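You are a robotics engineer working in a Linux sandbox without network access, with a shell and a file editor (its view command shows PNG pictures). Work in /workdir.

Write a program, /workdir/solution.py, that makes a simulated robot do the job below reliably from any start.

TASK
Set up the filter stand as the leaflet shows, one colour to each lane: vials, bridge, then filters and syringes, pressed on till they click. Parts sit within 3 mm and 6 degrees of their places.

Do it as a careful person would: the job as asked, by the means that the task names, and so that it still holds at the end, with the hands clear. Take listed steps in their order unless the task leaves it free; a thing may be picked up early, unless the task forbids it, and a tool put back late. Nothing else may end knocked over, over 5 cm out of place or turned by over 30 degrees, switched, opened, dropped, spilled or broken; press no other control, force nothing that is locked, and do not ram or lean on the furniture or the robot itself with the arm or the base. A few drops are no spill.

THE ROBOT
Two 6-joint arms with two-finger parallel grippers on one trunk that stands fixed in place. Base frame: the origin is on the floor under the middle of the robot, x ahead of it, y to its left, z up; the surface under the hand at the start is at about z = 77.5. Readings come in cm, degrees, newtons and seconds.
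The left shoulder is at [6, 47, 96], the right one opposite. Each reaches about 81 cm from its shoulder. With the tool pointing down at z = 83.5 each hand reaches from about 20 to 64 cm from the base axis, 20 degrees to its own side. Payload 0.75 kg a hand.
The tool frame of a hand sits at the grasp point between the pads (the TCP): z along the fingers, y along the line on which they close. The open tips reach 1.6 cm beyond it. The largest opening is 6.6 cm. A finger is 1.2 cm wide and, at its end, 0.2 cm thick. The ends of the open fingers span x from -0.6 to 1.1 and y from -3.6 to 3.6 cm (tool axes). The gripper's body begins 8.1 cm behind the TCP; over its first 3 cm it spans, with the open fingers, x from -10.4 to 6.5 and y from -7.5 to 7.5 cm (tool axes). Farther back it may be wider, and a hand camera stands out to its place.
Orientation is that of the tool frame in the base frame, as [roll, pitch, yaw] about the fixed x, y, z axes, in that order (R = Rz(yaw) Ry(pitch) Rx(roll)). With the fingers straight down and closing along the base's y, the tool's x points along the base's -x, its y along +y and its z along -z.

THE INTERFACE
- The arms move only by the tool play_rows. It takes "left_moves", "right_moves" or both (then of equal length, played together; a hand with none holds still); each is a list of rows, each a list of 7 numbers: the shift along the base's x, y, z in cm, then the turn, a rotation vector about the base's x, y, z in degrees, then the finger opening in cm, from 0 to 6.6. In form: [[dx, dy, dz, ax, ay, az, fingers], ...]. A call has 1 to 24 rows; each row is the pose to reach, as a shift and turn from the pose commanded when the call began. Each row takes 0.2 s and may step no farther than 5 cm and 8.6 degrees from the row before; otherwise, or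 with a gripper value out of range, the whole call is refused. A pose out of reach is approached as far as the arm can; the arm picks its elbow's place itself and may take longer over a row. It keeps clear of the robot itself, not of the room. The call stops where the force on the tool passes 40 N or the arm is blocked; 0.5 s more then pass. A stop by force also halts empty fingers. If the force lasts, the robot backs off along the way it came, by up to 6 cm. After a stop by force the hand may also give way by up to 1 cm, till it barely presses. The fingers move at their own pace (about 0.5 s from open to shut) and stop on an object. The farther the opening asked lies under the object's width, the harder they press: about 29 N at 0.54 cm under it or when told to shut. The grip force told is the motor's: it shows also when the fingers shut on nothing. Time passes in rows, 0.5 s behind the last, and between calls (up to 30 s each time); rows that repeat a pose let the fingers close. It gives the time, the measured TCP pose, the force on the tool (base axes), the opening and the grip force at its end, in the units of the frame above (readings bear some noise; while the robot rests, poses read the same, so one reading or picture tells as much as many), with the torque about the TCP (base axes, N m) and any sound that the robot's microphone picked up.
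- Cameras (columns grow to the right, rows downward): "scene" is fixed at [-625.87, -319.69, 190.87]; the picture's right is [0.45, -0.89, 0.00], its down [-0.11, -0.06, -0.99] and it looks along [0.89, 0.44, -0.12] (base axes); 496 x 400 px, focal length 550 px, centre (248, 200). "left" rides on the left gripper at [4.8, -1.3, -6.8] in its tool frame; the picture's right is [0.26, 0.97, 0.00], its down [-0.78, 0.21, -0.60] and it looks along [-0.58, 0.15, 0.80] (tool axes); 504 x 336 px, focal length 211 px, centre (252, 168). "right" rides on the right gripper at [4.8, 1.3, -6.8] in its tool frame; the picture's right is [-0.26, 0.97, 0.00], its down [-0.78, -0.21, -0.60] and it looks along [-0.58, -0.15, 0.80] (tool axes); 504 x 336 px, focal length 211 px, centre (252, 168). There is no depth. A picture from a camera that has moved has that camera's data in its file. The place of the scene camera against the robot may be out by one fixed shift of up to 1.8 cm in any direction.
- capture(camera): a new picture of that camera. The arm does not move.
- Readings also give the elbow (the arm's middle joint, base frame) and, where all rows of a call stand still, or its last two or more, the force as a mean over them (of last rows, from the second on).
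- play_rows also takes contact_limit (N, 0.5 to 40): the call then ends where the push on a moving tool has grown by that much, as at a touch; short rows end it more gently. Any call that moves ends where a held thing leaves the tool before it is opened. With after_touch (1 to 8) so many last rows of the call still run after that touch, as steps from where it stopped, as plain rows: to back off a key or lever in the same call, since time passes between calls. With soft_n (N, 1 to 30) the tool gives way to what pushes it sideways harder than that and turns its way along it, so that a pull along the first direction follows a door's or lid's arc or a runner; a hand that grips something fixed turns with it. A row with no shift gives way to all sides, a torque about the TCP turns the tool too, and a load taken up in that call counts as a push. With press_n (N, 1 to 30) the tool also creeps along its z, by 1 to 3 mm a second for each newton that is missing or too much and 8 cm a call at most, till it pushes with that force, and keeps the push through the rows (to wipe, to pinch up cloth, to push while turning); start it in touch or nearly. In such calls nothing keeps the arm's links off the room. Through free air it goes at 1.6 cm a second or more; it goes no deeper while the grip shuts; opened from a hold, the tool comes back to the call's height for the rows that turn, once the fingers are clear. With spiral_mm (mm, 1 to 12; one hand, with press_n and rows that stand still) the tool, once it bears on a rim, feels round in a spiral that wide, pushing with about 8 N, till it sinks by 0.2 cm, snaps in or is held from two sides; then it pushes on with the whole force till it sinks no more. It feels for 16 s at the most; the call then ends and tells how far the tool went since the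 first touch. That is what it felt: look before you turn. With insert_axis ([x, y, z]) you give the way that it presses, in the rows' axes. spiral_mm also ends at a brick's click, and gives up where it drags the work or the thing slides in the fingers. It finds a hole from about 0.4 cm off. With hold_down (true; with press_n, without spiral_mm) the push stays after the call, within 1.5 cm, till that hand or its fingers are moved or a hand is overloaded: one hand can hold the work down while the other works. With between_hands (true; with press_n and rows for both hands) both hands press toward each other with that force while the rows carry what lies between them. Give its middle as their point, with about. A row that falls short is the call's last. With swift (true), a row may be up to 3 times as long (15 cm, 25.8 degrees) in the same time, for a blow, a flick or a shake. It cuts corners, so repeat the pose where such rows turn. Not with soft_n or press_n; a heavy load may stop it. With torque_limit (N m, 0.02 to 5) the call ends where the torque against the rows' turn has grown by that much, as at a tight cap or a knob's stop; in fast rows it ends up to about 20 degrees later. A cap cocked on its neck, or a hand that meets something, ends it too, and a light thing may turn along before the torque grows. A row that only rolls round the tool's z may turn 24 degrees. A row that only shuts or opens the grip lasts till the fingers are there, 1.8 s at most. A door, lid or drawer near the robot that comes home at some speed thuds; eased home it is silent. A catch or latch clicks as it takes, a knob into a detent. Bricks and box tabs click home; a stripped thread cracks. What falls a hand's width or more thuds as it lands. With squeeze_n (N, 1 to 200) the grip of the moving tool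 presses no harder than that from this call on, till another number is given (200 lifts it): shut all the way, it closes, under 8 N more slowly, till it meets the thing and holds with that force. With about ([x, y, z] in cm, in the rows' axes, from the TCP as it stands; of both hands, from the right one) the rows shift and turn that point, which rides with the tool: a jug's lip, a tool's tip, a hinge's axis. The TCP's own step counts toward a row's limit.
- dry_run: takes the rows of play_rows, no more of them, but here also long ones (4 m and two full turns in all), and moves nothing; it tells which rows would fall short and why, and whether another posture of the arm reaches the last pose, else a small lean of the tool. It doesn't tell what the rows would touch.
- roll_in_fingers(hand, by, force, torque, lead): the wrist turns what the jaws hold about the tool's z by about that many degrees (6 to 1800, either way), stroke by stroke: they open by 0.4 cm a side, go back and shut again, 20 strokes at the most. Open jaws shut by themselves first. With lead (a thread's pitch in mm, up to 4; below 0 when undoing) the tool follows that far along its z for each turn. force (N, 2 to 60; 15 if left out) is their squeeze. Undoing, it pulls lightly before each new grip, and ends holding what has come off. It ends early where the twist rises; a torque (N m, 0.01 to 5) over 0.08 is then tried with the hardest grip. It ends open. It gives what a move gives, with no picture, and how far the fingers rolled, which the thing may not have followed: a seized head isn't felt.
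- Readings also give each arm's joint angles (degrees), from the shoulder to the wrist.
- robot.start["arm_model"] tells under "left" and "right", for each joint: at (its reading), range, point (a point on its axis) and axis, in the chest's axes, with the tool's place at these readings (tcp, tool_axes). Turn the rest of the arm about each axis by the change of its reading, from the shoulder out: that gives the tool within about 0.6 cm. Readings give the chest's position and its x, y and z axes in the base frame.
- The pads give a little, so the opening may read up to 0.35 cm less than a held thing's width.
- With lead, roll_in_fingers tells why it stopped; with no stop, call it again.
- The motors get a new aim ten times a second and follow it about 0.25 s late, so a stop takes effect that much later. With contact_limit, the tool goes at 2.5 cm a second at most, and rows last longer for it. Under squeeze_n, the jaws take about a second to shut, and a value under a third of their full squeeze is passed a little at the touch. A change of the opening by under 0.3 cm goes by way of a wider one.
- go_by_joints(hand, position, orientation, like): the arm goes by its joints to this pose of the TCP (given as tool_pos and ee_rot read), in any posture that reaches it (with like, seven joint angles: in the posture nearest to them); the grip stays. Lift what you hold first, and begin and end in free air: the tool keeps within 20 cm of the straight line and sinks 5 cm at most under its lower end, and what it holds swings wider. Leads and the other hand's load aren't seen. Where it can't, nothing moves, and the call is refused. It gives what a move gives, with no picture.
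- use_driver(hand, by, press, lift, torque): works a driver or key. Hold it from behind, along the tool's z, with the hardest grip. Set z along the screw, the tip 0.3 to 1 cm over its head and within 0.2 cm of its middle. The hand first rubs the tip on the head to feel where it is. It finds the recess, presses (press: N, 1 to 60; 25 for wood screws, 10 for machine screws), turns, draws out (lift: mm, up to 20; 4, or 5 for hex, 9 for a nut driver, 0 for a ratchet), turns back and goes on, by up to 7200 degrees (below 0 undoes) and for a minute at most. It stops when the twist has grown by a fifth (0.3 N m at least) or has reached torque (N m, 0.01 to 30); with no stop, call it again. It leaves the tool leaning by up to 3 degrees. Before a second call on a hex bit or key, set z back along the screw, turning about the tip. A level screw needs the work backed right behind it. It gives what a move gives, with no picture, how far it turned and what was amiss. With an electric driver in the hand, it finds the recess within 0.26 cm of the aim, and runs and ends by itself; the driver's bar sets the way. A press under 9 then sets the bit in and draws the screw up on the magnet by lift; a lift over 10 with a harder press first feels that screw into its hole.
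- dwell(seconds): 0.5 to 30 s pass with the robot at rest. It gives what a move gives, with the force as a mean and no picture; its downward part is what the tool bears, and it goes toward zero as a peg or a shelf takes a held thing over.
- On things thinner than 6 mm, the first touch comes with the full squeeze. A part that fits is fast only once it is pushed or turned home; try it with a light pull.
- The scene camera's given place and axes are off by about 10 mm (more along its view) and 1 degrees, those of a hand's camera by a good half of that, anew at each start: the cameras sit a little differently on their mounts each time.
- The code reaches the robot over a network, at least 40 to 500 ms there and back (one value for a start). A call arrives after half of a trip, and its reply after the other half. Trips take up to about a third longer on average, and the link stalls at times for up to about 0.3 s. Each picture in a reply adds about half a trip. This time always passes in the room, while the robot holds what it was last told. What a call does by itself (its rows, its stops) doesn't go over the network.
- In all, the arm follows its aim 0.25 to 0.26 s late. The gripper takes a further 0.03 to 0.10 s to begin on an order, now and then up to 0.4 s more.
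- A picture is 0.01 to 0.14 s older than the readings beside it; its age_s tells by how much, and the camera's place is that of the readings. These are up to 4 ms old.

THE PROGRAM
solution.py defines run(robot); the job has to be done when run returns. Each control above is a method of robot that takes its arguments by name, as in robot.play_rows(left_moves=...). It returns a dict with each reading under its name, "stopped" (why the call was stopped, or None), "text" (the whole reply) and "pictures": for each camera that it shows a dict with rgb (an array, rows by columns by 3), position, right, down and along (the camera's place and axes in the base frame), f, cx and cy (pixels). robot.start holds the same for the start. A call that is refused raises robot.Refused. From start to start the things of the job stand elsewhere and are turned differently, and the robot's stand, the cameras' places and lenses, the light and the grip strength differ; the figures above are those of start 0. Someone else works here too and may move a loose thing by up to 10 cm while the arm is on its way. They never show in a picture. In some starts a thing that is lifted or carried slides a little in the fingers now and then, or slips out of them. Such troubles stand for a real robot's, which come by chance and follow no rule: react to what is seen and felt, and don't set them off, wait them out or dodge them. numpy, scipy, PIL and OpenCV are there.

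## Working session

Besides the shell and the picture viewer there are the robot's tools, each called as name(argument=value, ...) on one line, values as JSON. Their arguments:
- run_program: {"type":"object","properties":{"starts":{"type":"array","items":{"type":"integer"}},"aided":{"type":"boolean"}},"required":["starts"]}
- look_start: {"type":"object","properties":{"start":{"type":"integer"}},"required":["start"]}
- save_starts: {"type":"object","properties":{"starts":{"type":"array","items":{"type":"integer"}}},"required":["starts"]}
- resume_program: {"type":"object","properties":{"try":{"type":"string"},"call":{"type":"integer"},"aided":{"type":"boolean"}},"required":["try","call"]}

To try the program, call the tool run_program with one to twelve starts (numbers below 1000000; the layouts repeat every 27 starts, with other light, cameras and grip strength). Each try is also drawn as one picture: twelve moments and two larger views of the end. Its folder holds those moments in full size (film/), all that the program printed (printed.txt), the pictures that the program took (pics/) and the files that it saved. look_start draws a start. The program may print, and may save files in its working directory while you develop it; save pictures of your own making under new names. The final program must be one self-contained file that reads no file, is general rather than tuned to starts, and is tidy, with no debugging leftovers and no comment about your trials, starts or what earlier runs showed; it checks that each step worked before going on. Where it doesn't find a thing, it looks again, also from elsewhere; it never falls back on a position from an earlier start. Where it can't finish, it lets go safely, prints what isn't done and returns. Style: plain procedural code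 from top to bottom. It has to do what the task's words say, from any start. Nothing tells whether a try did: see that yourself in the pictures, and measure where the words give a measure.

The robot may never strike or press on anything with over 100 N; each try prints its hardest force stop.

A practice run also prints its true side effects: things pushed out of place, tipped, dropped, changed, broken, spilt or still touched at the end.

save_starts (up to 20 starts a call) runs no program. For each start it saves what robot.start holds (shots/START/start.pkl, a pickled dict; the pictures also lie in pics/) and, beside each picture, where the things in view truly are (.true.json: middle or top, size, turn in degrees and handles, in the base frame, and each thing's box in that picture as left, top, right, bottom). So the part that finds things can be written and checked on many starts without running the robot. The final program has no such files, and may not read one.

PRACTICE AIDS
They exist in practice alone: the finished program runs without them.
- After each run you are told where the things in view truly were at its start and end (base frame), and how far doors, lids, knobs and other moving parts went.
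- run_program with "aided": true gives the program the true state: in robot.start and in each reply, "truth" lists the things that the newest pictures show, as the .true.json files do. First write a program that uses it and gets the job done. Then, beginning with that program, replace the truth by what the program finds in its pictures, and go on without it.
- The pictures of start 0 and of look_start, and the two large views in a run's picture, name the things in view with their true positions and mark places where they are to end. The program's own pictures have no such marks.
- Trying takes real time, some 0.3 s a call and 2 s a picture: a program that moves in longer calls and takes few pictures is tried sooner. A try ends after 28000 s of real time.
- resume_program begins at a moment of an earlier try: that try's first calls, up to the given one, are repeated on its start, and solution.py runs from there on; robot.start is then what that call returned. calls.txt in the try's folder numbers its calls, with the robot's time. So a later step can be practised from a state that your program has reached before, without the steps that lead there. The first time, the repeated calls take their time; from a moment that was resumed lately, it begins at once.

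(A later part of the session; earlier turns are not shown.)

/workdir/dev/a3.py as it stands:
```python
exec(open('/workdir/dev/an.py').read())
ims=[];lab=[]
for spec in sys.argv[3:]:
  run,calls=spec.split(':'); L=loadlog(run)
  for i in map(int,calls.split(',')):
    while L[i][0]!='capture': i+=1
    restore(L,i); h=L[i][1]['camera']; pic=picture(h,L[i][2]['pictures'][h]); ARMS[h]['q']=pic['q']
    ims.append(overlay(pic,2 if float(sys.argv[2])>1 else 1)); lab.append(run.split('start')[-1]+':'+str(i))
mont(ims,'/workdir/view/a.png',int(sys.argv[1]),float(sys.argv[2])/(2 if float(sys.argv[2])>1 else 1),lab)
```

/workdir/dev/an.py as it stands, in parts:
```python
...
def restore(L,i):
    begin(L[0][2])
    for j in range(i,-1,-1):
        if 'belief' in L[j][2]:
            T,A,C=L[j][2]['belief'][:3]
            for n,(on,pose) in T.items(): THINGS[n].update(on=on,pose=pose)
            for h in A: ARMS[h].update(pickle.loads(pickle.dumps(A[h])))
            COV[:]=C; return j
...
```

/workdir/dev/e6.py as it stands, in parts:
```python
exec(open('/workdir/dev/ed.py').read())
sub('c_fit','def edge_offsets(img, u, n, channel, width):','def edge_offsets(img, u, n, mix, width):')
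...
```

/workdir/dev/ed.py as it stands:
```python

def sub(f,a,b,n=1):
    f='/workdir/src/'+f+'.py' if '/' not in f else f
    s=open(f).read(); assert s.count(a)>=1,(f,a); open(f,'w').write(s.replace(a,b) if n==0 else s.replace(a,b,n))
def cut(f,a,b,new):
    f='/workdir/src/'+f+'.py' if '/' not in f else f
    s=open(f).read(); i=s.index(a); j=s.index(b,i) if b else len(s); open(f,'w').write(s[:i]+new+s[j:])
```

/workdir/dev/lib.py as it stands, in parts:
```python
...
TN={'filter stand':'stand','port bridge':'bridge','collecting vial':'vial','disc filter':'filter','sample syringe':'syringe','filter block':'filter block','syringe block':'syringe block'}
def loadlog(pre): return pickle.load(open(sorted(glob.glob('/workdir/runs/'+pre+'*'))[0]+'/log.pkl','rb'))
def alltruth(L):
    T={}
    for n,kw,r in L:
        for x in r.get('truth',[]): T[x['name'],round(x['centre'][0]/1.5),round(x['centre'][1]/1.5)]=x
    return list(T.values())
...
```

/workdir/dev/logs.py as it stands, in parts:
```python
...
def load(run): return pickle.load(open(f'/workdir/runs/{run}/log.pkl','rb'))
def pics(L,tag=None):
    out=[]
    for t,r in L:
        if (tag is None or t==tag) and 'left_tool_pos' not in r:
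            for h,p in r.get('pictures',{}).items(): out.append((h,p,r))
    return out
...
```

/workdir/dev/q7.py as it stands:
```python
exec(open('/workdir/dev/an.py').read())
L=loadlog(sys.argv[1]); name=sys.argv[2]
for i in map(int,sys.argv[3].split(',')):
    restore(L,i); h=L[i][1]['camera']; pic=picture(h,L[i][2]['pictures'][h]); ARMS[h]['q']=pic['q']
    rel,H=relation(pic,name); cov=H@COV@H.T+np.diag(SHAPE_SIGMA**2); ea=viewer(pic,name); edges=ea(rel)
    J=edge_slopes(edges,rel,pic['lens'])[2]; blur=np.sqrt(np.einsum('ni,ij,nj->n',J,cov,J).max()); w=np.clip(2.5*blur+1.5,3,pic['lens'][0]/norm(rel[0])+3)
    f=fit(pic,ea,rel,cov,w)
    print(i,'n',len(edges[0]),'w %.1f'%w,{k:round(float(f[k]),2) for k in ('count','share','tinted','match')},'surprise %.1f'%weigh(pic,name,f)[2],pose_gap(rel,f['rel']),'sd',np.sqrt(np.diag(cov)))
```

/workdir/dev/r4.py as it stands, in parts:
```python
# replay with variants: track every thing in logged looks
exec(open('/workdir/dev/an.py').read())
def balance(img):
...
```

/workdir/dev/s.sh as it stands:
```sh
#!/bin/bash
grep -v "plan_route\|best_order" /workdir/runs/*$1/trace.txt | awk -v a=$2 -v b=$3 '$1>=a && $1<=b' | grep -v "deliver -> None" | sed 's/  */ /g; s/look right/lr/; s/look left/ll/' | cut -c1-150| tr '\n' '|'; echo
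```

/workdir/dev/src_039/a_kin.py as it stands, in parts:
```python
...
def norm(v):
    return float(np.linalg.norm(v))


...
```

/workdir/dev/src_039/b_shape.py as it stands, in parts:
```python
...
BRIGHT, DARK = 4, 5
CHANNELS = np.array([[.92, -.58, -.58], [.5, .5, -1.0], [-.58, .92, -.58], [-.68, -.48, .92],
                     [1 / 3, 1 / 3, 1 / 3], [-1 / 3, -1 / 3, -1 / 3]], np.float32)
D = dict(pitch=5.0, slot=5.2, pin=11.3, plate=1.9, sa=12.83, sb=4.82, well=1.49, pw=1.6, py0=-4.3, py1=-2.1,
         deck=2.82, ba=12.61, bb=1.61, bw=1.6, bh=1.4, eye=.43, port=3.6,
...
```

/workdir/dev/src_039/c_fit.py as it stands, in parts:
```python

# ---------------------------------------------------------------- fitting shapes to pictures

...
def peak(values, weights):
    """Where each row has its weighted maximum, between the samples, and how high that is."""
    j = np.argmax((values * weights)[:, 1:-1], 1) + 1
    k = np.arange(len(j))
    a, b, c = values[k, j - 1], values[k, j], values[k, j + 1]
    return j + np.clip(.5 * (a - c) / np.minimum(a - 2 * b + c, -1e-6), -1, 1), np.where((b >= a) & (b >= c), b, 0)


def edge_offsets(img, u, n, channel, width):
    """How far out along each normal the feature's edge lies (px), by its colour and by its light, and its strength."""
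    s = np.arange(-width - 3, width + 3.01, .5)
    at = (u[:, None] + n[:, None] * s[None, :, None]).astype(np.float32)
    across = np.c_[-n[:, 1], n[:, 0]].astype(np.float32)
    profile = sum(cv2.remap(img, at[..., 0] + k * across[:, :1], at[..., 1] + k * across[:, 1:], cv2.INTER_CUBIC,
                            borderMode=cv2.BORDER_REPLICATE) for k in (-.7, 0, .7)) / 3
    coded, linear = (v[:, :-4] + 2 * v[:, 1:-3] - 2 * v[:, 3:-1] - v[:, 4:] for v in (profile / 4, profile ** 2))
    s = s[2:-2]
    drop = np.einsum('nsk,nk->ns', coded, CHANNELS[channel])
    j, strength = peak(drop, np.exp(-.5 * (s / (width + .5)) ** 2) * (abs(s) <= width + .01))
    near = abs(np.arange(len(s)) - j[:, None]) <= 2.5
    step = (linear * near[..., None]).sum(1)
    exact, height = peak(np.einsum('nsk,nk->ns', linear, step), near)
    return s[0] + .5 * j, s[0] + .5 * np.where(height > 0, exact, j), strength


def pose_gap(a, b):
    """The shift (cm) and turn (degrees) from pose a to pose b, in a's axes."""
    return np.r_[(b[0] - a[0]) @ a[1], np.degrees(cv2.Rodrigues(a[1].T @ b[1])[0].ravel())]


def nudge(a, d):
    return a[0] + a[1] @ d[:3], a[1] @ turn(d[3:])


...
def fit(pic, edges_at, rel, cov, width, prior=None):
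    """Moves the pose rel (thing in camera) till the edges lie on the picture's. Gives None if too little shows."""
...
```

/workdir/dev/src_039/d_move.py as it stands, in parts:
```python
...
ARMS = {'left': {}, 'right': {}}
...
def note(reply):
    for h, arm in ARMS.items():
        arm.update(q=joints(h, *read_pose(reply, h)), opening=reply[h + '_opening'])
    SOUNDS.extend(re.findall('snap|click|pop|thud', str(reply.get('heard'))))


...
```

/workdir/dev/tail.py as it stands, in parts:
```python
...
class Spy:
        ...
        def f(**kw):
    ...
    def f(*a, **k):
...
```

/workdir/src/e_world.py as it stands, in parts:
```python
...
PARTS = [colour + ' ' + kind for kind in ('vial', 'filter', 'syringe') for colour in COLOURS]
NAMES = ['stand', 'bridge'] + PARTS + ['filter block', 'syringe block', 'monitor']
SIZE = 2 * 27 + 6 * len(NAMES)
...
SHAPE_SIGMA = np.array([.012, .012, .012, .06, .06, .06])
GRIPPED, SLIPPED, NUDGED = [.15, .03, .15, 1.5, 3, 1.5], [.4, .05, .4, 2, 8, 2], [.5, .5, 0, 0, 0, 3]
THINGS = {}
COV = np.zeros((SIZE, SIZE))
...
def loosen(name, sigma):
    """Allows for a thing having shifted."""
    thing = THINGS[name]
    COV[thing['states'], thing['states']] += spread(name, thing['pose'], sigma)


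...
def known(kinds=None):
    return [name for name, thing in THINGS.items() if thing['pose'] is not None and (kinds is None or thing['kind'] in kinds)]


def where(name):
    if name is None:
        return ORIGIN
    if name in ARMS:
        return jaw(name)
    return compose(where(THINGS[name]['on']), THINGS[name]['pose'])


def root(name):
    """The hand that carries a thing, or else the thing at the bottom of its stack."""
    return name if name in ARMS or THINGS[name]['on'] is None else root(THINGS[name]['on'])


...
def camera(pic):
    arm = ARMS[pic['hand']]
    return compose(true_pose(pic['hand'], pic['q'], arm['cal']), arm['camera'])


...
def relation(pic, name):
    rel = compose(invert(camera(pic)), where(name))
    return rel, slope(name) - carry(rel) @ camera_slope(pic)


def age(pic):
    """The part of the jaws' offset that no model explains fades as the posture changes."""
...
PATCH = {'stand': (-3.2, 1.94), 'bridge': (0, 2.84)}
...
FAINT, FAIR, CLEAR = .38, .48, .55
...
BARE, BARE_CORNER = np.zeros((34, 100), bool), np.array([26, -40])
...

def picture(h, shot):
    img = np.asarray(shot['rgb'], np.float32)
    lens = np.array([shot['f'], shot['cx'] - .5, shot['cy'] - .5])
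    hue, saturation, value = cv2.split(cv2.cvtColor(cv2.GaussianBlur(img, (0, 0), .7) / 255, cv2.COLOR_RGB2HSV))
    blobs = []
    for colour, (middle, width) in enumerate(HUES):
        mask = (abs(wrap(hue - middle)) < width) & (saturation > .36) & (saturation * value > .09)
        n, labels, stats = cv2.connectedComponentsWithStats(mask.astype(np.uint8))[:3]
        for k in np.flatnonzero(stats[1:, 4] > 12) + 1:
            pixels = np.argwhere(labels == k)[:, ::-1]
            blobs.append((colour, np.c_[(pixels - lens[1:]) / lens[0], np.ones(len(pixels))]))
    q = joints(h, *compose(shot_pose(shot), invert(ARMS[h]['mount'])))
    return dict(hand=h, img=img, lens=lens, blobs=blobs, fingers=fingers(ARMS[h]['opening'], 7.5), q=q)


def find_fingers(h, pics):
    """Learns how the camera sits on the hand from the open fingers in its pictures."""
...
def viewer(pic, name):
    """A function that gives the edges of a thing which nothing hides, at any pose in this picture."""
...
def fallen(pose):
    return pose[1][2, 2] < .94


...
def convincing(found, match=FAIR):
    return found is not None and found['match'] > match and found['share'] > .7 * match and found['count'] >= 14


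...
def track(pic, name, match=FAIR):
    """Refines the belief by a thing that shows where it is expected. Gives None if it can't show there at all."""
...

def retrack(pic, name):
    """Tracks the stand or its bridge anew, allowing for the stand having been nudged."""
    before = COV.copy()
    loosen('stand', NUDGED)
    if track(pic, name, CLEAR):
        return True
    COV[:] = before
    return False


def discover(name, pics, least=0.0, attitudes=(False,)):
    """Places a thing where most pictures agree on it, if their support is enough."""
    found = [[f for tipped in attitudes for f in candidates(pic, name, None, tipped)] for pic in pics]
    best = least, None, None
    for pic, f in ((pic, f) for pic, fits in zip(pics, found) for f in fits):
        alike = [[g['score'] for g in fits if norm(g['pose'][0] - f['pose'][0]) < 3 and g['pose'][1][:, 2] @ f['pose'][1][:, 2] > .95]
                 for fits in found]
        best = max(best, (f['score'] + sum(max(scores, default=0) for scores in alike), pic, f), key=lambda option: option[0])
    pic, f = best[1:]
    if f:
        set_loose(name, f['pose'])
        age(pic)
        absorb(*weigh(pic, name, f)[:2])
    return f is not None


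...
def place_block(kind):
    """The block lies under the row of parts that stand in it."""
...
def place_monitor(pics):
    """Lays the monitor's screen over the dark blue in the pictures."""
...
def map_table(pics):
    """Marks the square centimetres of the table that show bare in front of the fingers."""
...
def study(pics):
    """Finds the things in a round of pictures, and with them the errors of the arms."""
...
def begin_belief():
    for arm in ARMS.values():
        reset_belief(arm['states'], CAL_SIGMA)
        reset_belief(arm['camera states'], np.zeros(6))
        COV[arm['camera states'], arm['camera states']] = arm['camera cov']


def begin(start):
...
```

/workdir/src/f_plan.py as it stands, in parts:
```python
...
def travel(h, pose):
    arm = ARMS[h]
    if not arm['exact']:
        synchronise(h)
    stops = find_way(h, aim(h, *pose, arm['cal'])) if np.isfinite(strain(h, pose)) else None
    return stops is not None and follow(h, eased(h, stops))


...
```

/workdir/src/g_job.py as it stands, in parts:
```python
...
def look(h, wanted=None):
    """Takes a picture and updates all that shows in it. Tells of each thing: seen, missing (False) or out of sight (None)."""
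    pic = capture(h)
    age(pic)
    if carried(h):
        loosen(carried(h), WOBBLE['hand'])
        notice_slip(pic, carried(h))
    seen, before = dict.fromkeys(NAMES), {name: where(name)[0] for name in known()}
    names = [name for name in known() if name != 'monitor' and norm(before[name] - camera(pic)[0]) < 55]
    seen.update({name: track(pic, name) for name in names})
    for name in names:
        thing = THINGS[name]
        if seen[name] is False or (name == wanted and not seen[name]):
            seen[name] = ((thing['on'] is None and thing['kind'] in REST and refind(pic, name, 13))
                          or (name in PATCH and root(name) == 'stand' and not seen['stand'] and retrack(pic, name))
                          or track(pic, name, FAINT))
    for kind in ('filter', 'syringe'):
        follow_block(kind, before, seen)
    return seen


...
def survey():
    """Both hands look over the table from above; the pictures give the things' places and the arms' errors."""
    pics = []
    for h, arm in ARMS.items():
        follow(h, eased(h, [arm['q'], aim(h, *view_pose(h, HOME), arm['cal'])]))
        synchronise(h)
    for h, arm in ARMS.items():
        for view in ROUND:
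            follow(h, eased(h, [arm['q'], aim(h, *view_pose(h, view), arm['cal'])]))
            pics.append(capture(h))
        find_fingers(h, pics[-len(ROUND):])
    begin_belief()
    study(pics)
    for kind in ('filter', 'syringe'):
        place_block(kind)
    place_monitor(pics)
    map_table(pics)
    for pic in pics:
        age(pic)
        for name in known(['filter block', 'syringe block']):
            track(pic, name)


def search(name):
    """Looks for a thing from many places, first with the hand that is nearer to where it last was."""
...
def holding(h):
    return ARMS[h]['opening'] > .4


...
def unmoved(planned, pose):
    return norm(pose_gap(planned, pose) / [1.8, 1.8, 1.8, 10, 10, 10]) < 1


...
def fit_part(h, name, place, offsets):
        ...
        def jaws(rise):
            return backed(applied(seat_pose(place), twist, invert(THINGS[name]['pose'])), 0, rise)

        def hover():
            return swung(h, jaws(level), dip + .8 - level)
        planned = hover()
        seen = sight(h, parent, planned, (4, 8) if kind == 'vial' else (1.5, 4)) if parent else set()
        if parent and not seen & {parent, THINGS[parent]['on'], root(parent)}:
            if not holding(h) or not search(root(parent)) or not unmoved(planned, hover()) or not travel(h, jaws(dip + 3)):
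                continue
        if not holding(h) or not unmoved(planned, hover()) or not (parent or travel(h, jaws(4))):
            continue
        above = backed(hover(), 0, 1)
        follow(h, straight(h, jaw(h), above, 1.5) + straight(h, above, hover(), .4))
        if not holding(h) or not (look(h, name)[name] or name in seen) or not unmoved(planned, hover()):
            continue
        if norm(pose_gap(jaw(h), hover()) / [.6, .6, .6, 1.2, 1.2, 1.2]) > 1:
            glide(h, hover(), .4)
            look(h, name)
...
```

```bash
cd /workdir && cat > dev/r6.py <<'E'
exec(open('/workdir/dev/an.py').read())
import inspect
def balance(img):
    px=img[::4,::4].reshape(-1,3); px=px[(px.min(1)>35)&(px.max(1)<245)]
    g=np.median(px/px.mean(1,keepdims=True),0); return img/g.astype(np.float32)
src=open('/workdir/src/c_fit.py').read(); src=src[src.index('def edge_offsets'):src.index('def pose_gap')]
src=src.replace("    j, strength = peak(drop","    if V[1]: drop = drop + (channel < BRIGHT)[:, None] * np.minimum(V[1] * abs(coded.mean(2)), V[2] * np.maximum(drop, 0))\n    j, strength = peak(drop").replace('<= 2.5','<= V[3]')
exec(src)
C0=CHANNELS.copy(); C0[1]=[.46,.46,-1.04]; C1=C0.copy(); C1[:4]-=C1[:4].mean(1,keepdims=True)
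VARS={'mid':(C0,0,0,2.5),'s.25/1':(C1,.25,1,2.5),'s.25/3':(C1,.25,3,2.5),'s.5/1':(C1,.5,1,2.5),'s.5/2':(C1,.5,2,2.5)}
rng=np.random.default_rng(0)
for tag in sys.argv[1:]:
  rows=[]; L=loadlog(tag)
  for i in range(30,min(len(L),430)):
    if L[i][0]!='capture' or 'belief' not in L[i][2]: continue
    restore(L,i); h=L[i][1]['camera']; pic=picture(h,L[i][2]['pictures'][h]); ARMS[h]['q']=pic['q']
    pic['img']=balance(pic['img'])
    for name in known():
        if name not in PARTS+['stand','bridge'] or norm(where(name)[0]-camera(pic)[0])>35: continue
        held=THINGS[name]['on'] in ARMS
        if not held and THINGS[name]['colour']!=1 and rng.random()<.6: continue
        rel,H=relation(pic,name); cov=H@COV@H.T+np.diag(SHAPE_SIGMA**2)+np.diag([.03,.03,.03,.3,.3,0])**2; E=viewer(pic,name)(rel); n=len(E[0])
        if n<50: continue
        res={}; a=rng.uniform(0,6.3); bad=nudge(rel,np.r_[rng.uniform(.5,2)*np.array([np.cos(a),np.sin(a),0]),0,0,0])
        for v,V in VARS.items():
            CHANNELS[:]=V[0]; f=fit(pic,lambda _:E,rel,cov,4); g=fit(pic,lambda _:E,bad,np.diag([.05,.05,.05,.5,.5,.1])**2,4)
            res[v]=((f['match'],f['share'],convincing(f),pose_gap(rel,f['rel'])) if f else (0,0,False,np.zeros(6)))+(g['match'] if g else 0,)
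        rows.append((tag[-3:],i,name,held,fallen(where(name)),res))
  pickle.dump(rows,open('/tmp/r6_%s.pkl'%tag,'wb'))
E
cat > dev/r7.py <<'E'
import pickle,glob,numpy as np,collections
np.set_printoptions(precision=2,suppress=True,linewidth=200)
R=[r for f in glob.glob('/tmp/r6_*.pkl') for r in pickle.load(open(f,'rb'))]
def line(t,S):
    if S: print('%-20s %4d'%(t,len(S)),' | '.join('%s: %2d %s f%.2f'%(v,sum(not r[5][v][2] for r in S),np.percentile([r[5][v][0] for r in S],[10,50]),np.percentile([r[5][v][4] for r in S],95)) for v in S[0][5]))
for k in ('stand','vial','bridge','filter','syringe'):
  for held in (True,False):
   for yel in (True,False):
    line(k+' held'*held+' yel'*yel,[r for r in R if r[2].split()[-1]==k and r[3]==held and r[2].startswith('yel')==yel])
line('fallen yel',[r for r in R if r[4] and r[2].startswith('yel')]); line('fallen',[r for r in R if r[4]])
E
export OMP_NUM_THREADS=1 OPENBLAS_NUM_THREADS=1; time (ls -d runs/037* runs/041* runs/039* | xargs -n1 basename | xargs -P2 -n4 timeout 560 python3 dev/r6.py | cut -c1-200); python3 dev/r7.py
```

```text
stand                 253 mid:  5 [0.63 0.9 ] f0.41 | s.25/1:  5 [0.65 0.9 ] f0.41 | s.25/3:  5 [0.65 0.9 ] f0.44 | s.5/1:  5 [0.65 0.88] f0.41 | s.5/2:  5 [0.65 0.92] f0.44
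vial held yel          65 mid:  5 [0.52 0.73] f0.16 | s.25/1:  4 [0.63 0.78] f0.12 | s.25/3:  4 [0.65 0.78] f0.12 | s.5/1:  4 [0.65 0.79] f0.12 | s.5/2:  4 [0.68 0.81] f0.14
vial held             173 mid:  2 [0.71 0.83] f0.21 | s.25/1:  3 [0.61 0.79] f0.16 | s.25/3:  2 [0.69 0.83] f0.21 | s.5/1: 14 [0.52 0.75] f0.17 | s.5/2:  2 [0.65 0.82] f0.16
vial yel              205 mid:  3 [0.58 0.7 ] f0.18 | s.25/1:  0 [0.68 0.78] f0.21 | s.25/3:  0 [0.68 0.79] f0.23 | s.5/1:  0 [0.7 0.8] f0.20 | s.5/2:  0 [0.66 0.79] f0.24
vial                  246 mid:  2 [0.65 0.79] f0.19 | s.25/1:  1 [0.65 0.8 ] f0.16 | s.25/3:  2 [0.65 0.81] f0.19 | s.5/1:  3 [0.65 0.79] f0.17 | s.5/2:  2 [0.66 0.8 ] f0.19
bridge held            87 mid:  0 [0.79 0.87] f0.24 | s.25/1:  0 [0.8  0.89] f0.29 | s.25/3:  0 [0.8  0.89] f0.30 | s.5/1:  0 [0.78 0.89] f0.30 | s.5/2:  0 [0.8  0.89] f0.30
bridge                276 mid: 10 [0.7  0.88] f0.45 | s.25/1: 11 [0.7  0.89] f0.43 | s.25/3: 10 [0.71 0.89] f0.44 | s.5/1: 11 [0.7  0.89] f0.44 | s.5/2: 10 [0.69 0.87] f0.44
filter held yel        54 mid:  1 [0.64 0.77] f0.16 | s.25/1:  1 [0.69 0.82] f0.15 | s.25/3:  1 [0.69 0.82] f0.20 | s.5/1:  1 [0.71 0.84] f0.16 | s.5/2:  1 [0.71 0.83] f0.20
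filter held           201 mid:  1 [0.69 0.79] f0.15 | s.25/1:  1 [0.7  0.82] f0.13 | s.25/3:  1 [0.74 0.83] f0.15 | s.5/1:  3 [0.67 0.81] f0.14 | s.5/2:  1 [0.72 0.82] f0.17
filter yel            309 mid:  8 [0.56 0.7 ] f0.14 | s.25/1:  2 [0.59 0.77] f0.16 | s.25/3:  2 [0.6  0.77] f0.17 | s.5/1:  1 [0.65 0.79] f0.16 | s.5/2:  1 [0.65 0.79] f0.19
filter                375 mid:  2 [0.59 0.74] f0.19 | s.25/1:  2 [0.67 0.81] f0.18 | s.25/3:  2 [0.69 0.82] f0.19 | s.5/1:  6 [0.67 0.81] f0.19 | s.5/2:  1 [0.7  0.84] f0.21
syringe held yel       67 mid:  6 [0.5  0.67] f0.14 | s.25/1:  8 [0.48 0.63] f0.18 | s.25/3:  3 [0.59 0.71] f0.21 | s.5/1: 15 [0.43 0.59] f0.20 | s.5/2:  7 [0.49 0.67] f0.21
syringe held          147 mid:  8 [0.53 0.71] f0.20 | s.25/1: 49 [0.31 0.59] f0.18 | s.25/3: 19 [0.44 0.73] f0.21 | s.5/1: 56 [0.27 0.55] f0.22 | s.5/2: 40 [0.32 0.61] f0.21
syringe yel           168 mid:  7 [0.53 0.72] f0.40 | s.25/1:  2 [0.63 0.8 ] f0.43 | s.25/3:  2 [0.64 0.8 ] f0.49 | s.5/1:  2 [0.64 0.81] f0.47 | s.5/2:  0 [0.66 0.82] f0.54
syringe               219 mid:  3 [0.64 0.8 ] f0.50 | s.25/1:  9 [0.56 0.8 ] f0.53 | s.25/3:  4 [0.64 0.82] f0.57 | s.5/1: 24 [0.47 0.76] f0.52 | s.5/2:  8 [0.61 0.81] f0.59
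fallen yel             18 mid:  0 [0.62 0.76] f0.26 | s.25/1:  0 [0.81 0.84] f0.37 | s.25/3:  0 [0.81 0.84] f0.37 | s.5/1:  0 [0.82 0.86] f0.38 | s.5/2:  0 [0.82 0.87] f0.38
fallen                 35 mid:  1 [0.62 0.74] f0.33 | s.25/1:  1 [0.68 0.82] f0.37 | s.25/3:  1 [0.7  0.84] f0.37 | s.5/1:  1 [0.73 0.83] f0.37 | s.5/2:  1 [0.71 0.84] f0.36
real	2m3.450s
user	3m50.340s
sys	0m3.397s
```

```bash
cd /workdir && python3 - <<'E'
s=open('dev/r6.py').read()
s=s.replace("np.minimum(V[1] * abs(coded.mean(2)), V[2] * np.maximum(drop, 0))","np.maximum(-V[4] * coded.mean(2), np.minimum(V[1] * abs(coded.mean(2)), V[2] * np.maximum(drop, 0)))")
i=s.index('VARS='); j=s.index('\n',i)
s=s[:i]+"VARS={'mid':(C0,0,0,2.5,0),'a':(C1,.01,1,2.5,.25),'b':(C1,.25,3,2.5,.25),'c':(C1,.4,3,2.5,.25),'abs':(C1,.25,1e3,2.5,.25),'b4':(C1,.25,3,4,.25)}"+s[j:]
open('dev/r6.py','w').write(s)
E
export OMP_NUM_THREADS=1 OPENBLAS_NUM_THREADS=1; ls -d runs/037* runs/041* runs/039* | xargs -n1 basename | xargs -P2 -n4 timeout 560 python3 dev/r6.py | cut -c1-200; python3 dev/r7.py
```

```text
stand                 253 mid:  5 [0.63 0.9 ] f0.41 | a:  5 [0.65 0.9 ] f0.41 | b:  5 [0.65 0.9 ] f0.44 | c:  5 [0.65 0.92] f0.44 | abs:  5 [0.65 0.9 ] f0.46 | b4:  6 [0.63 0.9 ] f0.44
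vial held yel          65 mid:  5 [0.52 0.73] f0.16 | a:  4 [0.6  0.76] f0.17 | b:  4 [0.67 0.78] f0.17 | c:  4 [0.69 0.82] f0.19 | abs:  4 [0.67 0.78] f0.17 | b4:  4 [0.66 0.8 ] f0.18
vial held             173 mid:  2 [0.71 0.83] f0.21 | a:  2 [0.71 0.84] f0.19 | b:  2 [0.71 0.84] f0.22 | c:  2 [0.72 0.85] f0.22 | abs:  2 [0.71 0.84] f0.22 | b4:  2 [0.7  0.84] f0.21
vial yel              205 mid:  3 [0.58 0.7 ] f0.18 | a:  1 [0.62 0.74] f0.22 | b:  0 [0.68 0.79] f0.23 | c:  1 [0.67 0.8 ] f0.24 | abs:  0 [0.68 0.79] f0.23 | b4:  0 [0.68 0.79] f0.22
vial                  246 mid:  2 [0.65 0.79] f0.19 | a:  2 [0.64 0.79] f0.19 | b:  2 [0.65 0.81] f0.20 | c:  3 [0.66 0.81] f0.22 | abs:  2 [0.66 0.81] f0.22 | b4:  2 [0.66 0.8 ] f0.21
bridge held            87 mid:  0 [0.79 0.87] f0.24 | a:  0 [0.8  0.88] f0.26 | b:  0 [0.8  0.89] f0.31 | c:  0 [0.8  0.89] f0.32 | abs:  0 [0.8  0.89] f0.31 | b4:  0 [0.81 0.89] f0.30
bridge                276 mid: 10 [0.7  0.88] f0.45 | a:  9 [0.7  0.88] f0.44 | b: 10 [0.7  0.89] f0.44 | c:  9 [0.69 0.88] f0.45 | abs: 10 [0.7  0.89] f0.47 | b4:  9 [0.68 0.89] f0.44
filter held yel        54 mid:  1 [0.64 0.77] f0.16 | a:  1 [0.71 0.82] f0.17 | b:  1 [0.7  0.82] f0.19 | c:  1 [0.73 0.83] f0.22 | abs:  1 [0.7  0.82] f0.21 | b4:  1 [0.7  0.82] f0.21
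filter held           201 mid:  1 [0.69 0.79] f0.15 | a:  1 [0.73 0.83] f0.15 | b:  0 [0.73 0.84] f0.17 | c:  1 [0.72 0.84] f0.18 | abs:  0 [0.73 0.84] f0.17 | b4:  1 [0.73 0.83] f0.17
filter yel            309 mid:  8 [0.56 0.7 ] f0.14 | a:  2 [0.61 0.74] f0.17 | b:  2 [0.6  0.77] f0.18 | c:  1 [0.65 0.78] f0.20 | abs:  2 [0.6  0.77] f0.19 | b4:  2 [0.62 0.77] f0.18
filter                375 mid:  2 [0.59 0.74] f0.19 | a:  4 [0.66 0.79] f0.20 | b:  2 [0.68 0.82] f0.21 | c:  2 [0.7  0.83] f0.23 | abs:  2 [0.69 0.82] f0.23 | b4:  0 [0.69 0.82] f0.21
syringe held yel       67 mid:  6 [0.5  0.67] f0.14 | a:  4 [0.54 0.72] f0.19 | b:  2 [0.59 0.74] f0.20 | c:  3 [0.59 0.76] f0.23 | abs:  2 [0.59 0.75] f0.22 | b4:  2 [0.58 0.74] f0.21
syringe held          147 mid:  8 [0.53 0.71] f0.20 | a:  5 [0.55 0.76] f0.25 | b:  5 [0.57 0.77] f0.25 | c:  7 [0.55 0.77] f0.27 | abs:  5 [0.57 0.78] f0.24 | b4:  7 [0.56 0.77] f0.28
syringe yel           168 mid:  7 [0.53 0.72] f0.40 | a:  2 [0.61 0.79] f0.42 | b:  2 [0.64 0.8 ] f0.54 | c:  0 [0.67 0.82] f0.55 | abs:  2 [0.64 0.8 ] f0.55 | b4:  4 [0.65 0.8 ] f0.52
syringe               219 mid:  3 [0.64 0.8 ] f0.50 | a:  4 [0.64 0.82] f0.52 | b:  2 [0.65 0.82] f0.57 | c:  1 [0.69 0.82] f0.58 | abs:  2 [0.65 0.82] f0.56 | b4:  2 [0.66 0.82] f0.58
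fallen yel             18 mid:  0 [0.62 0.76] f0.26 | a:  0 [0.73 0.85] f0.33 | b:  0 [0.81 0.86] f0.37 | c:  0 [0.83 0.87] f0.38 | abs:  0 [0.81 0.86] f0.37 | b4:  0 [0.81 0.86] f0.37
fallen                 35 mid:  1 [0.62 0.74] f0.33 | a:  1 [0.66 0.79] f0.34 | b:  0 [0.69 0.84] f0.41 | c:  1 [0.71 0.86] f0.38 | abs:  0 [0.67 0.84] f0.40 | b4:  1 [0.67 0.84] f0.38
```

```bash
cd /workdir && cat > /tmp/e.py <<'E'
exec(open('/workdir/dev/ed.py').read())
cut('b_shape','CHANNELS =','D = dict',"""CHANNELS = np.array([[1, -.5, -.5], [.5, .5, -1], [-.5, 1, -.5], [-.6, -.4, 1], [1 / 3] * 3, [-1 / 3] * 3], np.float32)
""")
sub('c_fit',"""    drop = np.einsum('nsk,nk->ns', coded, CHANNELS[channel])
""","""    drop = np.einsum('nsk,nk->ns', coded, CHANNELS[channel]) + .25 * (channel < BRIGHT)[:, None] * abs(coded.mean(2))
""")
sub('e_world',"""def picture(h, shot):
    img = np.asarray(shot['rgb'], np.float32)
""","""def balanced(rgb):
    \"\"\"A picture without its colour cast; most of the room is grey.\"\"\"
    img = np.asarray(rgb, np.float32)
    pixels = img[::4, ::4].reshape(-1, 3)
    pixels = pixels[(pixels.min(1) > 35) & (pixels.max(1) < 245)]
    return img / np.median(pixels / pixels.mean(1, keepdims=True), 0).clip(.85, 1.15) if len(pixels) > 500 else img


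def picture(h, shot):
    img = balanced(shot['rgb'])
""")
cut('e_world','def retrack','def discover','''def retrack(pic, name):
    """Tracks a thing anew, allowing for the stand or block under it having been nudged."""
    before = COV.copy()
    loosen(root(name), NUDGED)
    if track(pic, name, CLEAR):
        return True
    COV[:] = before
    return False


''')
sub('g_job',"or (name in PATCH and root(name) == 'stand' and not seen['stand'] and retrack(pic, name))","or (name not in PARTS and root(name) in SUPPORTS and not seen[root(name)] and retrack(pic, name))")
sub('e_world',"NAMES = ['stand', 'bridge'] + PARTS + ['filter block', 'syringe block', 'monitor']","SUPPORTS = ['stand', 'filter block', 'syringe block']\nNAMES = ['stand', 'bridge'] + PARTS + SUPPORTS[1:] + ['monitor']")
sub('g_job',"for name in known(['filter block', 'syringe block']):","for name in known(SUPPORTS[1:]):")
sub('g_job',"""            if not holding(h) or not search(root(parent)) or not unmoved(planned, hover()) or not travel(h, jaws(dip + 3)):
                continue
""","""            if not holding(h) or root(parent) != 'stand' or not search('stand'):
                return False
            if not unmoved(planned, hover()) or not travel(h, jaws(dip + 3)):
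                continue
""")
E
python3 /tmp/e.py; python3 - <<'E'
import pickle,glob,numpy as np
np.set_printoptions(precision=3,suppress=True,linewidth=200)
R=[r for f in glob.glob('/tmp/r6_*.pkl') for r in pickle.load(open(f,'rb'))]
for k in ('stand','vial','bridge','filter','syringe'):
  for held in (True,False):
    S=[r for r in R if r[2].split()[-1]==k and r[3]==held and r[5]['mid'][2] and r[5]['abs'][2]]
    if S: d=np.array([r[5]['abs'][3]-r[5]['mid'][3] for r in S]); print(k,held,np.median(d,0),np.percentile(abs(d),95,axis=0))
E
python3 dev/q7.py 041_start217 "yellow syringe" 408,410,412,414,428,430,444,464; ls dev/e?.py dev/s1.py; head -30 dev/s1.py; ls shots | wc -l
```

```text
stand False [0. 0. 0. 0. 0. 0.] [0.002 0.002 0.002 0.017 0.018 0.006]
vial True [ 0.     0.    -0.    -0.003 -0.    -0.   ] [0.002 0.003 0.005 0.053 0.045 0.   ]
vial False [ 0.    -0.     0.     0.001 -0.001  0.   ] [0.006 0.006 0.008 0.065 0.068 0.002]
bridge True [ 0.001 -0.     0.    -0.002 -0.003 -0.   ] [0.003 0.004 0.005 0.073 0.037 0.012]
bridge False [ 0.  0.  0. -0. -0. -0.] [0.003 0.003 0.005 0.048 0.03  0.01 ]
filter True [ 0.    -0.001 -0.001 -0.006 -0.     0.   ] [0.007 0.009 0.006 0.086 0.091 0.   ]
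filter False [-0.  0.  0.  0.  0. -0.] [0.005 0.005 0.004 0.07  0.066 0.003]
syringe True [ 0.     0.    -0.     0.    -0.001 -0.   ] [0.004 0.004 0.001 0.04  0.043 0.   ]
syringe False [ 0.    -0.     0.    -0.    -0.002 -0.   ] [0.008 0.008 0.009 0.058 0.071 0.003]
408 n 148 w 19.3 {'count': 90.0, 'share': 0.61, 'tinted': 93.0, 'match': 0.67} surprise 0.2 [-0.04  0.05  0.03  0.06 -0.04  0.  ] sd [0.25 0.3  0.15 2.55 2.22 0.08]
410 n 148 w 19.4 {'count': 91.0, 'share': 0.61, 'tinted': 93.0, 'match': 0.69} surprise 0.2 [-0.03  0.06  0.03  0.09 -0.1   0.  ] sd [0.26 0.3  0.15 2.57 2.24 0.08]
412 n 148 w 19.5 {'count': 85.0, 'share': 0.58, 'tinted': 91.0, 'match': 0.69} surprise 0.1 [-0.02  0.02  0.03 -0.11 -0.13  0.  ] sd [0.26 0.3  0.16 2.59 2.26 0.08]
414 n 148 w 19.6 {'count': 82.0, 'share': 0.55, 'tinted': 93.0, 'match': 0.63} surprise 0.2 [-0.03  0.07  0.03  0.15 -0.05  0.  ] sd [0.26 0.3  0.16 2.61 2.28 0.08]
428 n 143 w 5.0 {'count': 69.0, 'share': 0.48, 'tinted': 88.0, 'match': 0.64} surprise 1.6 [-0.02  0.02 -0.04 -0.04 -0.02 -0.  ] sd [0.04 0.05 0.04 0.3  0.27 0.09]
430 n 143 w 5.6 {'count': 64.0, 'share': 0.45, 'tinted': 88.0, 'match': 0.55} surprise 3.2 [-0.06  0.09 -0.04  0.31  0.2  -0.  ] sd [0.06 0.06 0.04 0.42 0.4  0.09]
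444 n 135 w 3.8 {'count': 66.0, 'share': 0.49, 'tinted': 89.0, 'match': 0.56} surprise 0.1 [-0.    0.   -0.01  0.05  0.02 -0.  ] sd [0.04 0.05 0.02 0.27 0.2  0.08]
464 n 144 w 4.8 {'count': 60.0, 'share': 0.41, 'tinted': 91.0, 'match': 0.49} surprise 1.9 [ 0.01  0.   -0.02  0.06 -0.29  0.  ] sd [0.05 0.06 0.03 0.41 0.36 0.08]
dev/e1.py
dev/e2.py
dev/e3.py
dev/e4.py
dev/e5.py
dev/e6.py
dev/ed.py
dev/s1.py
SURVEY = [(23, 44, 104, 0, 12), (27, 28, 108, 8, 20), (24, 16, 104, 0, 0), (33, 3, 106, -48, 10), (37, 12, 105, -12, 14),
          (35, 15, 103, 30, 14), (21, 31, 108, -40, 4)]
def run(robot):
    ROBOT['it'] = robot = Spy(robot)
    try:
        note(robot.start)
        for h, arm in ARMS.items():
            arm.update(command=arm['q'].copy(), lead=np.zeros(6), exact=False, grip=6.6, cal=np.zeros(21))
        view = lambda h, v: aim(h, np.array([v[0], v[1] * SIDE[h], v[2]], float), tool_rot(v[3] * SIDE[h], v[4]), ARMS[h]['cal'])
        for h in SIDE:
            follow(h, between(h, ARMS[h]['q'], view(h, SURVEY[-1]), 4.2, 7.5)); synchronise(h)
        for h in SIDE:
            for v in SURVEY:
                q = view(h, v); follow(h, between(h, ARMS[h]['q'], q, 4.2, 7.5) + [q]); robot.capture(camera=h)
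    finally:
        pickle.dump(LOG, open('log.pkl', 'wb'))
29
```

```bash
cd /workdir && cat > dev/r8.py <<'E'
# replay of the survey, compared with the truth
exec(open('/workdir/dev/an.py').read())
for tag in sys.argv[1:]:
    L=loadlog(tag); caps=[i for i in range(len(L)) if L[i][0]=='capture'][:14]
    begin(L[0][2]); pics=[]; t0=time.process_time()
    for k,i in enumerate(caps):
        h=L[i][1]['camera']; note(L[i-1][2]); pics.append(picture(h,L[i][2]['pictures'][h])); ARMS[h].update(q=pics[-1]['q'],picture=pics[-1])
        if k%7==6: find_fingers(h,pics[-7:])
    begin_belief(); study(pics)
    for kind in ('filter','syringe'): place_block(kind)
    place_monitor(pics); map_table(pics)
    for pic in pics:
        age(pic)
        for name in known(['filter block','syringe block']): track(pic,name)
    T=alltruth(L[:caps[-1]+1]); out=[]; worst=0
    for name in NAMES:
        c=[x for x in T if TN.get(x['name'],x['name'])==THINGS[name]['kind']]
        if name not in known():
            if c or name!='monitor': out.append(name+' MISSING')
        elif c:
            e=min(norm(where(name)[0][:2]-x['centre'][:2]) for x in c)
            if name=='monitor': out.append('mon %.1f'%e)
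            else:
                worst=max(worst,e)
                if e>1.2: out.append('%s %.1f'%(name,e))
        else: out.append(name+' not in truth')
    print(tag[-3:],'worst %.1f'%worst,out,'bare',BARE.sum(),'cpu %.0f'%(time.process_time()-t0),flush=True)
E
export OMP_NUM_THREADS=1 OPENBLAS_NUM_THREADS=1; ls -d runs/037* runs/041* runs/039* runs/038* runs/027* runs/023* | xargs -n1 basename | xargs -P2 -n4 timeout 560 python3 dev/r8.py 2>&1 | cut -c1-160 | paste - - 
```

```text
t35 worst 1.1 ['mon 1.3'] bare 1921 cpu 7	t27 worst 0.5 ['mon 3.8'] bare 1756 cpu 8
t38 worst 0.4 ['mon 3.4'] bare 2030 cpu 7	t29 worst 0.4 ['mon 3.7'] bare 1957 cpu 7
t40 worst 0.4 ['mon 3.5'] bare 1681 cpu 8	t31 worst 1.0 ['mon 1.7'] bare 1668 cpu 7
t34 worst 1.3 ['syringe block 1.3', 'mon 3.3'] bare 1965 cpu 6	t45 worst 0.4 ['mon 4.4'] bare 1754 cpu 9
t49 worst 1.1 ['mon 3.3'] bare 1838 cpu 7	114 worst 0.6 ['mon 3.2'] bare 2259 cpu 8
t51 worst 0.5 ['mon 3.2'] bare 2241 cpu 8	115 worst 1.1 ['mon 2.5'] bare 1998 cpu 7
109 worst 0.6 ['mon 3.2'] bare 1873 cpu 8	116 worst 0.9 ['mon 3.3'] bare 1958 cpu 6
112 worst 0.9 ['mon 3.2'] bare 1701 cpu 6	118 worst 0.9 ['mon 4.2'] bare 1642 cpu 8
119 worst 0.5 ['mon 4.1'] bare 1921 cpu 7	131 worst 0.2 ['mon 3.7'] bare 1841 cpu 7
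121 worst 0.5 ['mon 3.3'] bare 1745 cpu 7	134 worst 0.4 ['mon 4.2'] bare 1858 cpu 9
122 worst 0.7 ['mon 2.8'] bare 1910 cpu 7	135 worst 0.6 ['mon 4.2'] bare 1775 cpu 7
127 worst 1.2 ['green syringe 1.2', 'blue syringe 1.2', 'mon 2.9'] bare 1995 cpu 7	137 worst 0.5 ['mon 4.2'] bare 1892 cpu 7
138 worst 0.4 ['mon 4.3'] bare 1679 cpu 7	151 worst 0.4 ['mon 3.5'] bare 2071 cpu 7
140 worst 1.0 ['mon 2.5'] bare 1855 cpu 7	152 worst 0.5 ['mon 3.8'] bare 1845 cpu 8
144 worst 0.6 ['mon 4.3'] bare 1636 cpu 7	153 worst 0.5 ['mon 4.4'] bare 1807 cpu 8
150 worst 0.6 ['mon 4.4'] bare 1842 cpu 7	155 worst 0.6 ['mon 3.4'] bare 1842 cpu 6
156 worst 0.4 ['mon 4.4'] bare 1629 cpu 7	165 worst 0.3 ['mon 4.5'] bare 1661 cpu 7
157 worst 1.1 ['mon 3.1'] bare 1861 cpu 6	166 worst 0.9 ['mon 2.7'] bare 1598 cpu 7
162 worst 0.6 ['mon 4.2'] bare 1731 cpu 8	168 worst 0.7 ['mon 3.2'] bare 2285 cpu 7
163 worst 0.5 ['mon 3.5'] bare 1869 cpu 8	170 worst 1.1 ['mon 3.5'] bare 1984 cpu 7
173 worst 0.4 ['mon 2.3'] bare 1915 cpu 7	192 worst 0.4 ['mon 4.4'] bare 1656 cpu 8
175 worst 0.3 ['mon 3.4'] bare 1760 cpu 8	194 worst 0.9 ['mon 1.4'] bare 1897 cpu 8
189 worst 0.6 ['mon 3.8'] bare 1791 cpu 8	195 worst 0.5 ['mon 3.8'] bare 2279 cpu 7
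190 worst 0.8 ['mon 4.0'] bare 1883 cpu 8	196 worst 1.1 ['mon 3.4'] bare 2000 cpu 7
197 worst 1.1 ['mon 2.3'] bare 1992 cpu 7	223 worst 1.4 ['yellow filter 1.2', 'blue filter 1.2', 'red syringe 1.3', 'yellow syringe 1.3', 'blue syringe 1.2', 'filter block 1.2', 'syringe block 1.4', 'mo
217 worst 0.7 ['mon 3.1'] bare 1897 cpu 8	224 worst 1.2 ['mon 3.9'] bare 1985 cpu 7
220 worst 1.0 ['mon 3.6'] bare 1695 cpu 7	226 worst 0.9 ['mon 3.8'] bare 1680 cpu 8
222 worst 0.7 ['mon 4.2'] bare 2278 cpu 7	227 worst 0.3 ['mon 3.5'] bare 2040 cpu 7
229 worst 0.5 ['mon 3.7'] bare 1753 cpu 8	230 worst 0.6 ['mon 3.4'] bare 1970 cpu 7
235 worst 0.8 ['monitor not in truth'] bare 1947 cpu 8	239 worst 0.4 ['mon 3.0'] bare 1866 cpu 7
```

```bash
cd /workdir && cat > dev/nm.sh <<'E'
#!/bin/bash
for d in /workdir/runs/$1*; do echo -n "${d##*start}: "; grep -E "> False|FAILED|put_away|search |press_again|lay_down|pop|thud|stopped|REACH|REFUSED|Traceback" $d/trace.txt | grep -v "snap_in -> False\|set_down -> False\|-> None" | sed 's/  */ /g; s/!! play_rows None//' | cut -c1-60 | head -${2:-14} | tr '\n' '|'; echo; done
E
chmod +x dev/nm.sh; dev/nm.sh 041; dev/nm.sh 037
```

```text
217: 344 take -> False|348 take -> False|430 lower right yellow syringe 1.27 -> False|439 fit_part -> False|439 put_away right yellow syringe|444 lower right yellow syringe 0.35 -> False|472 search syringe block|521 search -> False|521 fit_part -> False|528 search syringe block|578 search -> False|585 search syringe block|625 !! play_rows stopped in row 9 (right hand): the held thi|625 travel FAILED right [ 21. -31. 108.]|
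220: 281 lower right blue syringe 1.27 -> False|330 lower right green syringe 1.27 -> False|
222: 312  snap, pop |315 press_again blue filter|369 lower left yellow syringe 1.27 -> False|
223: 151 take -> False|162 !! play_rows stopped in row 6 (left hand): the held thin|162 fit_part left bridge -> False|162 put_away left bridge|164 search bridge|179 search -> True|
224: 143 lower right blue vial 0.35 -> False|187 lower right bridge 0.35 -> False|
226: 345  snap, pop |348 press_again yellow filter|415  pop |417 press_again red filter|
227: 323  snap, pop |326 press_again green filter|
229: 
230: 
235: 
239: 
135: 291 lower left blue syringe 1.27 -> False|326  snap, pop |329 press_again blue filter|364  snap, pop |367 press_again green filter|
137: 147 !! play_rows stopped in row 24 (left hand): the held thi|147 travel FAILED left [49.93 2.73 92.25]|151 fit_part -> False|151 put_away left bridge|153 search bridge|168 search -> True|
138: 235 lower left green filter 1.35 -> False|337  snap, pop |340 press_again blue filter|
140: 333  snap, pop |336 press_again blue filter|393  snap, pop |396 press_again red filter|
144: 388  snap, pop |391 press_again red filter|
150: 173 lower right bridge 0.35 -> False|183 lower right bridge 0.35 -> False|193 lower right bridge 0.35 -> False|306 lower right blue filter 1.35 -> False|414  snap, pop |417 press_again yellow filter|
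151: 150 take -> False|358  snap, pop |361 press_again blue filter|
152: 319  snap, pop |322 press_again green filter|356  snap, pop |359 press_again blue filter|
153: 316  snap, pop |319 press_again blue filter|380  snap, pop |383 press_again red filter|
155: 269 search yellow syringe|319 search -> True|372  pop |
156: 277  snap, pop |280 press_again green filter|313  pop |315 press_again blue filter|339 lower left yellow syringe 1.27 -> False|354 lower left yellow syringe 1.27 -> False|370 lower left yellow syringe 1.27 -> False|393  snap, pop |396 press_again yellow filter|423 lower left red syringe 1.27 -> False|448  pop |450 press_again red filter|
157: 163 lower right bridge 0.35 -> False|
```

```bash
cd /workdir && dev/s.sh 041_start217 336 352; dev/s.sh 041_start223 144 200;  dev/s.sh 041_start224 135 200; cat dev/p8.py
```

```text
337 !! play_rows None snap |337 lower -> True|337 snap_in -> True|339 fit_part -> True|339 lr red syringe -> rf rs|340 deliver yellow syringe|340 plan right yellow syringe at [ 56.58 -32.26 78.31] tilt 50 az -12|340 take right yellow syringe|341 lr yellow syringe -> ys gs bs sb|343 lr yellow syringe -> ys! gs bs sb|344 take -> False|344 deliver yellow syringe|344 plan right yellow syringe at [ 56.59 -32.26 78.31] tilt 42 az -4|344 take right yellow syringe|345 lr yellow syringe -> ys gs bs sb|347 lr yellow syringe -> ys! gs sb|348 take -> False|348 deliver blue syringe|348 plan right blue syringe at [ 59.01 -27.64 78.29] tilt 59 az -28|348 take right blue syringe|349 lr blue syringe -> ys gs bs sb|351 lr blue syringe -> ys gs bs sb|
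145 fit_part -> True|145 ll green vial -> s yv gv|146 deliver bridge|147 plan right bridge at [40.86 -0.29 77.48] tilt 5 az 90|147 take right bridge|148 lr bridge -> s b yv gv|150 lr bridge -> s b yv|151 take -> False|151 deliver bridge|152 plan left bridge at [41.21 8.57 77.49] tilt 5 az 90|152 take left bridge|154 ll bridge -> s b gv bv|156 ll bridge -> b|162 !! play_rows stopped in row 6 (left hand): the held thing left the tool; the commanded pose is now the measured one None |162 take -> True|162 fit_part left bridge -> False|162 put_away left bridge|162 lay_down left bridge -> None|164 put_away -> None|164 search bridge|166 ll bridge -> |168 ll bridge -> s gv bv|170 ll bridge -> s gv bv|172 ll bridge -> s gv bv|174 ll bridge -> s yv gv bv|176 ll bridge -> s rv yv gv bv|178 ll bridge -> bv|179 search -> True|179 deliver bridge|179 plan left bridge at [41.23 8.75 77.5 ] tilt 5 az -89|179 take left bridge|180 ll bridge -> s b yv gv bv rf yf gf bf fb|182 ll bridge -> s b gv bv rf yf gf bf fb|188 take -> True|188 fit_part left bridge|192 ll bridge -> b|193 set_down left bridge 0.0 -> True|196 fit_part -> True|196 ll bridge -> b|197 deliver bridge|197 plan left bridge at [34.02 -4.14 77.49] tilt 28 az -90|197 take left bridge|199 ll bridge -> b rf yf gf bf fb|
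138 take -> True|138 fit_part right blue vial|140 lr stand -> s bv rs ys gs bs sb|142 lr blue vial -> s bv ys! gs bs sb|143 set_down right blue vial 1.25|143 lower right blue vial 0.35 -> False|153 set_down -> False|155 lr stand -> s bv rs ys gs bs sb|157 lr blue vial -> s bv gs sb|158 set_down right blue vial 1.25|158 lower right blue vial 0.35 -> True|168 set_down -> True|170 fit_part -> True|170 lr blue vial -> s b bv rf yf bf ys gs bs fb sb|171 deliver bridge|171 plan right bridge at [ 28.51 -12.67 77.48] tilt 20 az -72|171 take right bridge|172 lr bridge -> s b bv rf yf gf bf fb|174 lr bridge -> b rf yf gf bf fb|180 take -> True|180 fit_part right bridge|182 lr stand -> s b yv|184 lr bridge -> s b|186 lr bridge -> s b|187 set_down right bridge 3.0|187 lower right bridge 0.35 -> False|194 set_down -> False|196 lr stand -> s b rv yv|198 lr bridge -> s b|200 lr bridge -> s b|
# recover + plan on the drop runs, each fallen part on its own
exec(open('/workdir/dev/an.py').read())
for tag in sys.argv[1:]:
    L=loadlog('038_start'+tag); i0=len(L)-48; T=alltruth(L[i0:]); j=restore(L,len(L)-1); BARE[:]=L[j][2]['belief'][3]
    lost=[n for n in PARTS+['bridge'] if n not in known()]; pics=[]
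    for i in range(i0,len(L)):
        if L[i][0]=='capture':
            h=L[i][1]['camera']; pic=picture(h,L[i][2]['pictures'][h]); pics.append(pic)
            for n in known():
                if n!='monitor' and norm(where(n)[0]-camera(pic)[0])<55: age(pic); track(pic,n)
    base={n:dict(t) for n,t in THINGS.items()}
    for n in lost:
        if n=='bridge': continue
        THINGS.update({m:dict(t) for m,t in base.items()}); kind=THINGS[n]['kind']
        if not recover(n,pics,45): print(tag,n,'not found'); continue
        p,R=where(n); c=p+R[:,2]*{'vial':2.85,'filter':1.4,'syringe':6.1,'bridge':1.8}[kind]
        x=min([x for x in T if TN.get(x['name'])==kind],key=lambda x:norm(c-x['centre']))
        out='%s %-14s at %s err %.1f tilt %.0f/%d ends %.1f'%(tag,n,c.round(),norm(c-x['centre']),np.degrees(np.arccos(R[2,2])),x['tilt'],THINGS[n]['ends'])
        for k in GRIPS:
            if k==kind: break
            for m in NAMES:
                if THINGS[m]['kind']==k: THINGS[m].update(on=seat(m)[0],pose=seat(m)[1])
        for leg in range(4):
            if not fallen(where(n)): break
            t=time.time(); cost,h,tw,k,pl=plan_righting(n)
            if not h: out+=' | NO PLAN'; break
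            H=ALL_HOLDS[kind][k]['pose'][1]; g=seat_pose(pl)
            out+=' | w%.1f'%ALL_HOLDS[kind][k]['wide']+' %.0f %s th%.0f -> %s %s t%.0f (%.0fs)'%(cost,h[0],np.degrees(np.arctan2(H[0,2],-H[2,2])),pl[0],g[0][:2].round(),np.degrees(np.arccos(min(1,g[1][2,2]))),time.time()-t)
            THINGS[n]['pose']=g
        print(out,flush=True)
```

```bash
cd /workdir && cat > dev/q9.py <<'E'
exec(open('/workdir/dev/an.py').read())
for d in sorted(glob.glob('/workdir/runs/038*'))+['/workdir/runs/037_start137']:
    L=pickle.load(open(d+'/log.pkl','rb')); T=alltruth(L[-48:] if '038' in d else L[150:])
    print(d[-3:],len(L),[(x['centre'],x['yaw'],x['tilt']) for x in T if x['name']=='port bridge'], [t for t in open(d+'/trace.txt').read().split('\n') if 'DROP' in t and 'bridge' in t])
E
python3 dev/q9.py; python3 dev/a3.py 3 1 037_start137:158,160,162 038_start173:136,138,140 038_start175:140,142,144
```

```text
162 165 [([32.0, 27.8, 79.3], 55.0, 0)] ['118 DROPPED bridge [45.24 14.31 90.96]']
163 164 [([41.0, -3.4, 79.3], 91.0, 0)] []
165 168 [([33.8, 33.8, 79.9], 75.0, 3)] ['120 DROPPED bridge [33.46 33.94 87.87]']
166 223 [([37.1, 43.4, 1.7], -167.0, 144)] ['173 DROPPED bridge [50.    6.81 92.93]']
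168 161 [([43.0, 16.8, 79.3], -94.0, 0)] []
170 169 [([55.2, -9.7, 80.8], -146.0, 169)] ['119 DROPPED bridge [46.51 -8.46 97.  ]']
173 178 [([28.7, 1.1, 79.1], 37.0, 90)] ['128 DROPPED bridge [32.67 -0.84 97.23]']
175 182 [([40.9, -0.1, 79.1], 96.0, 90)] ['132 DROPPED bridge [51.62  0.94 93.59]']
137 169 [([38.0, 4.0, 79.1], 165.0, 90)] []
```

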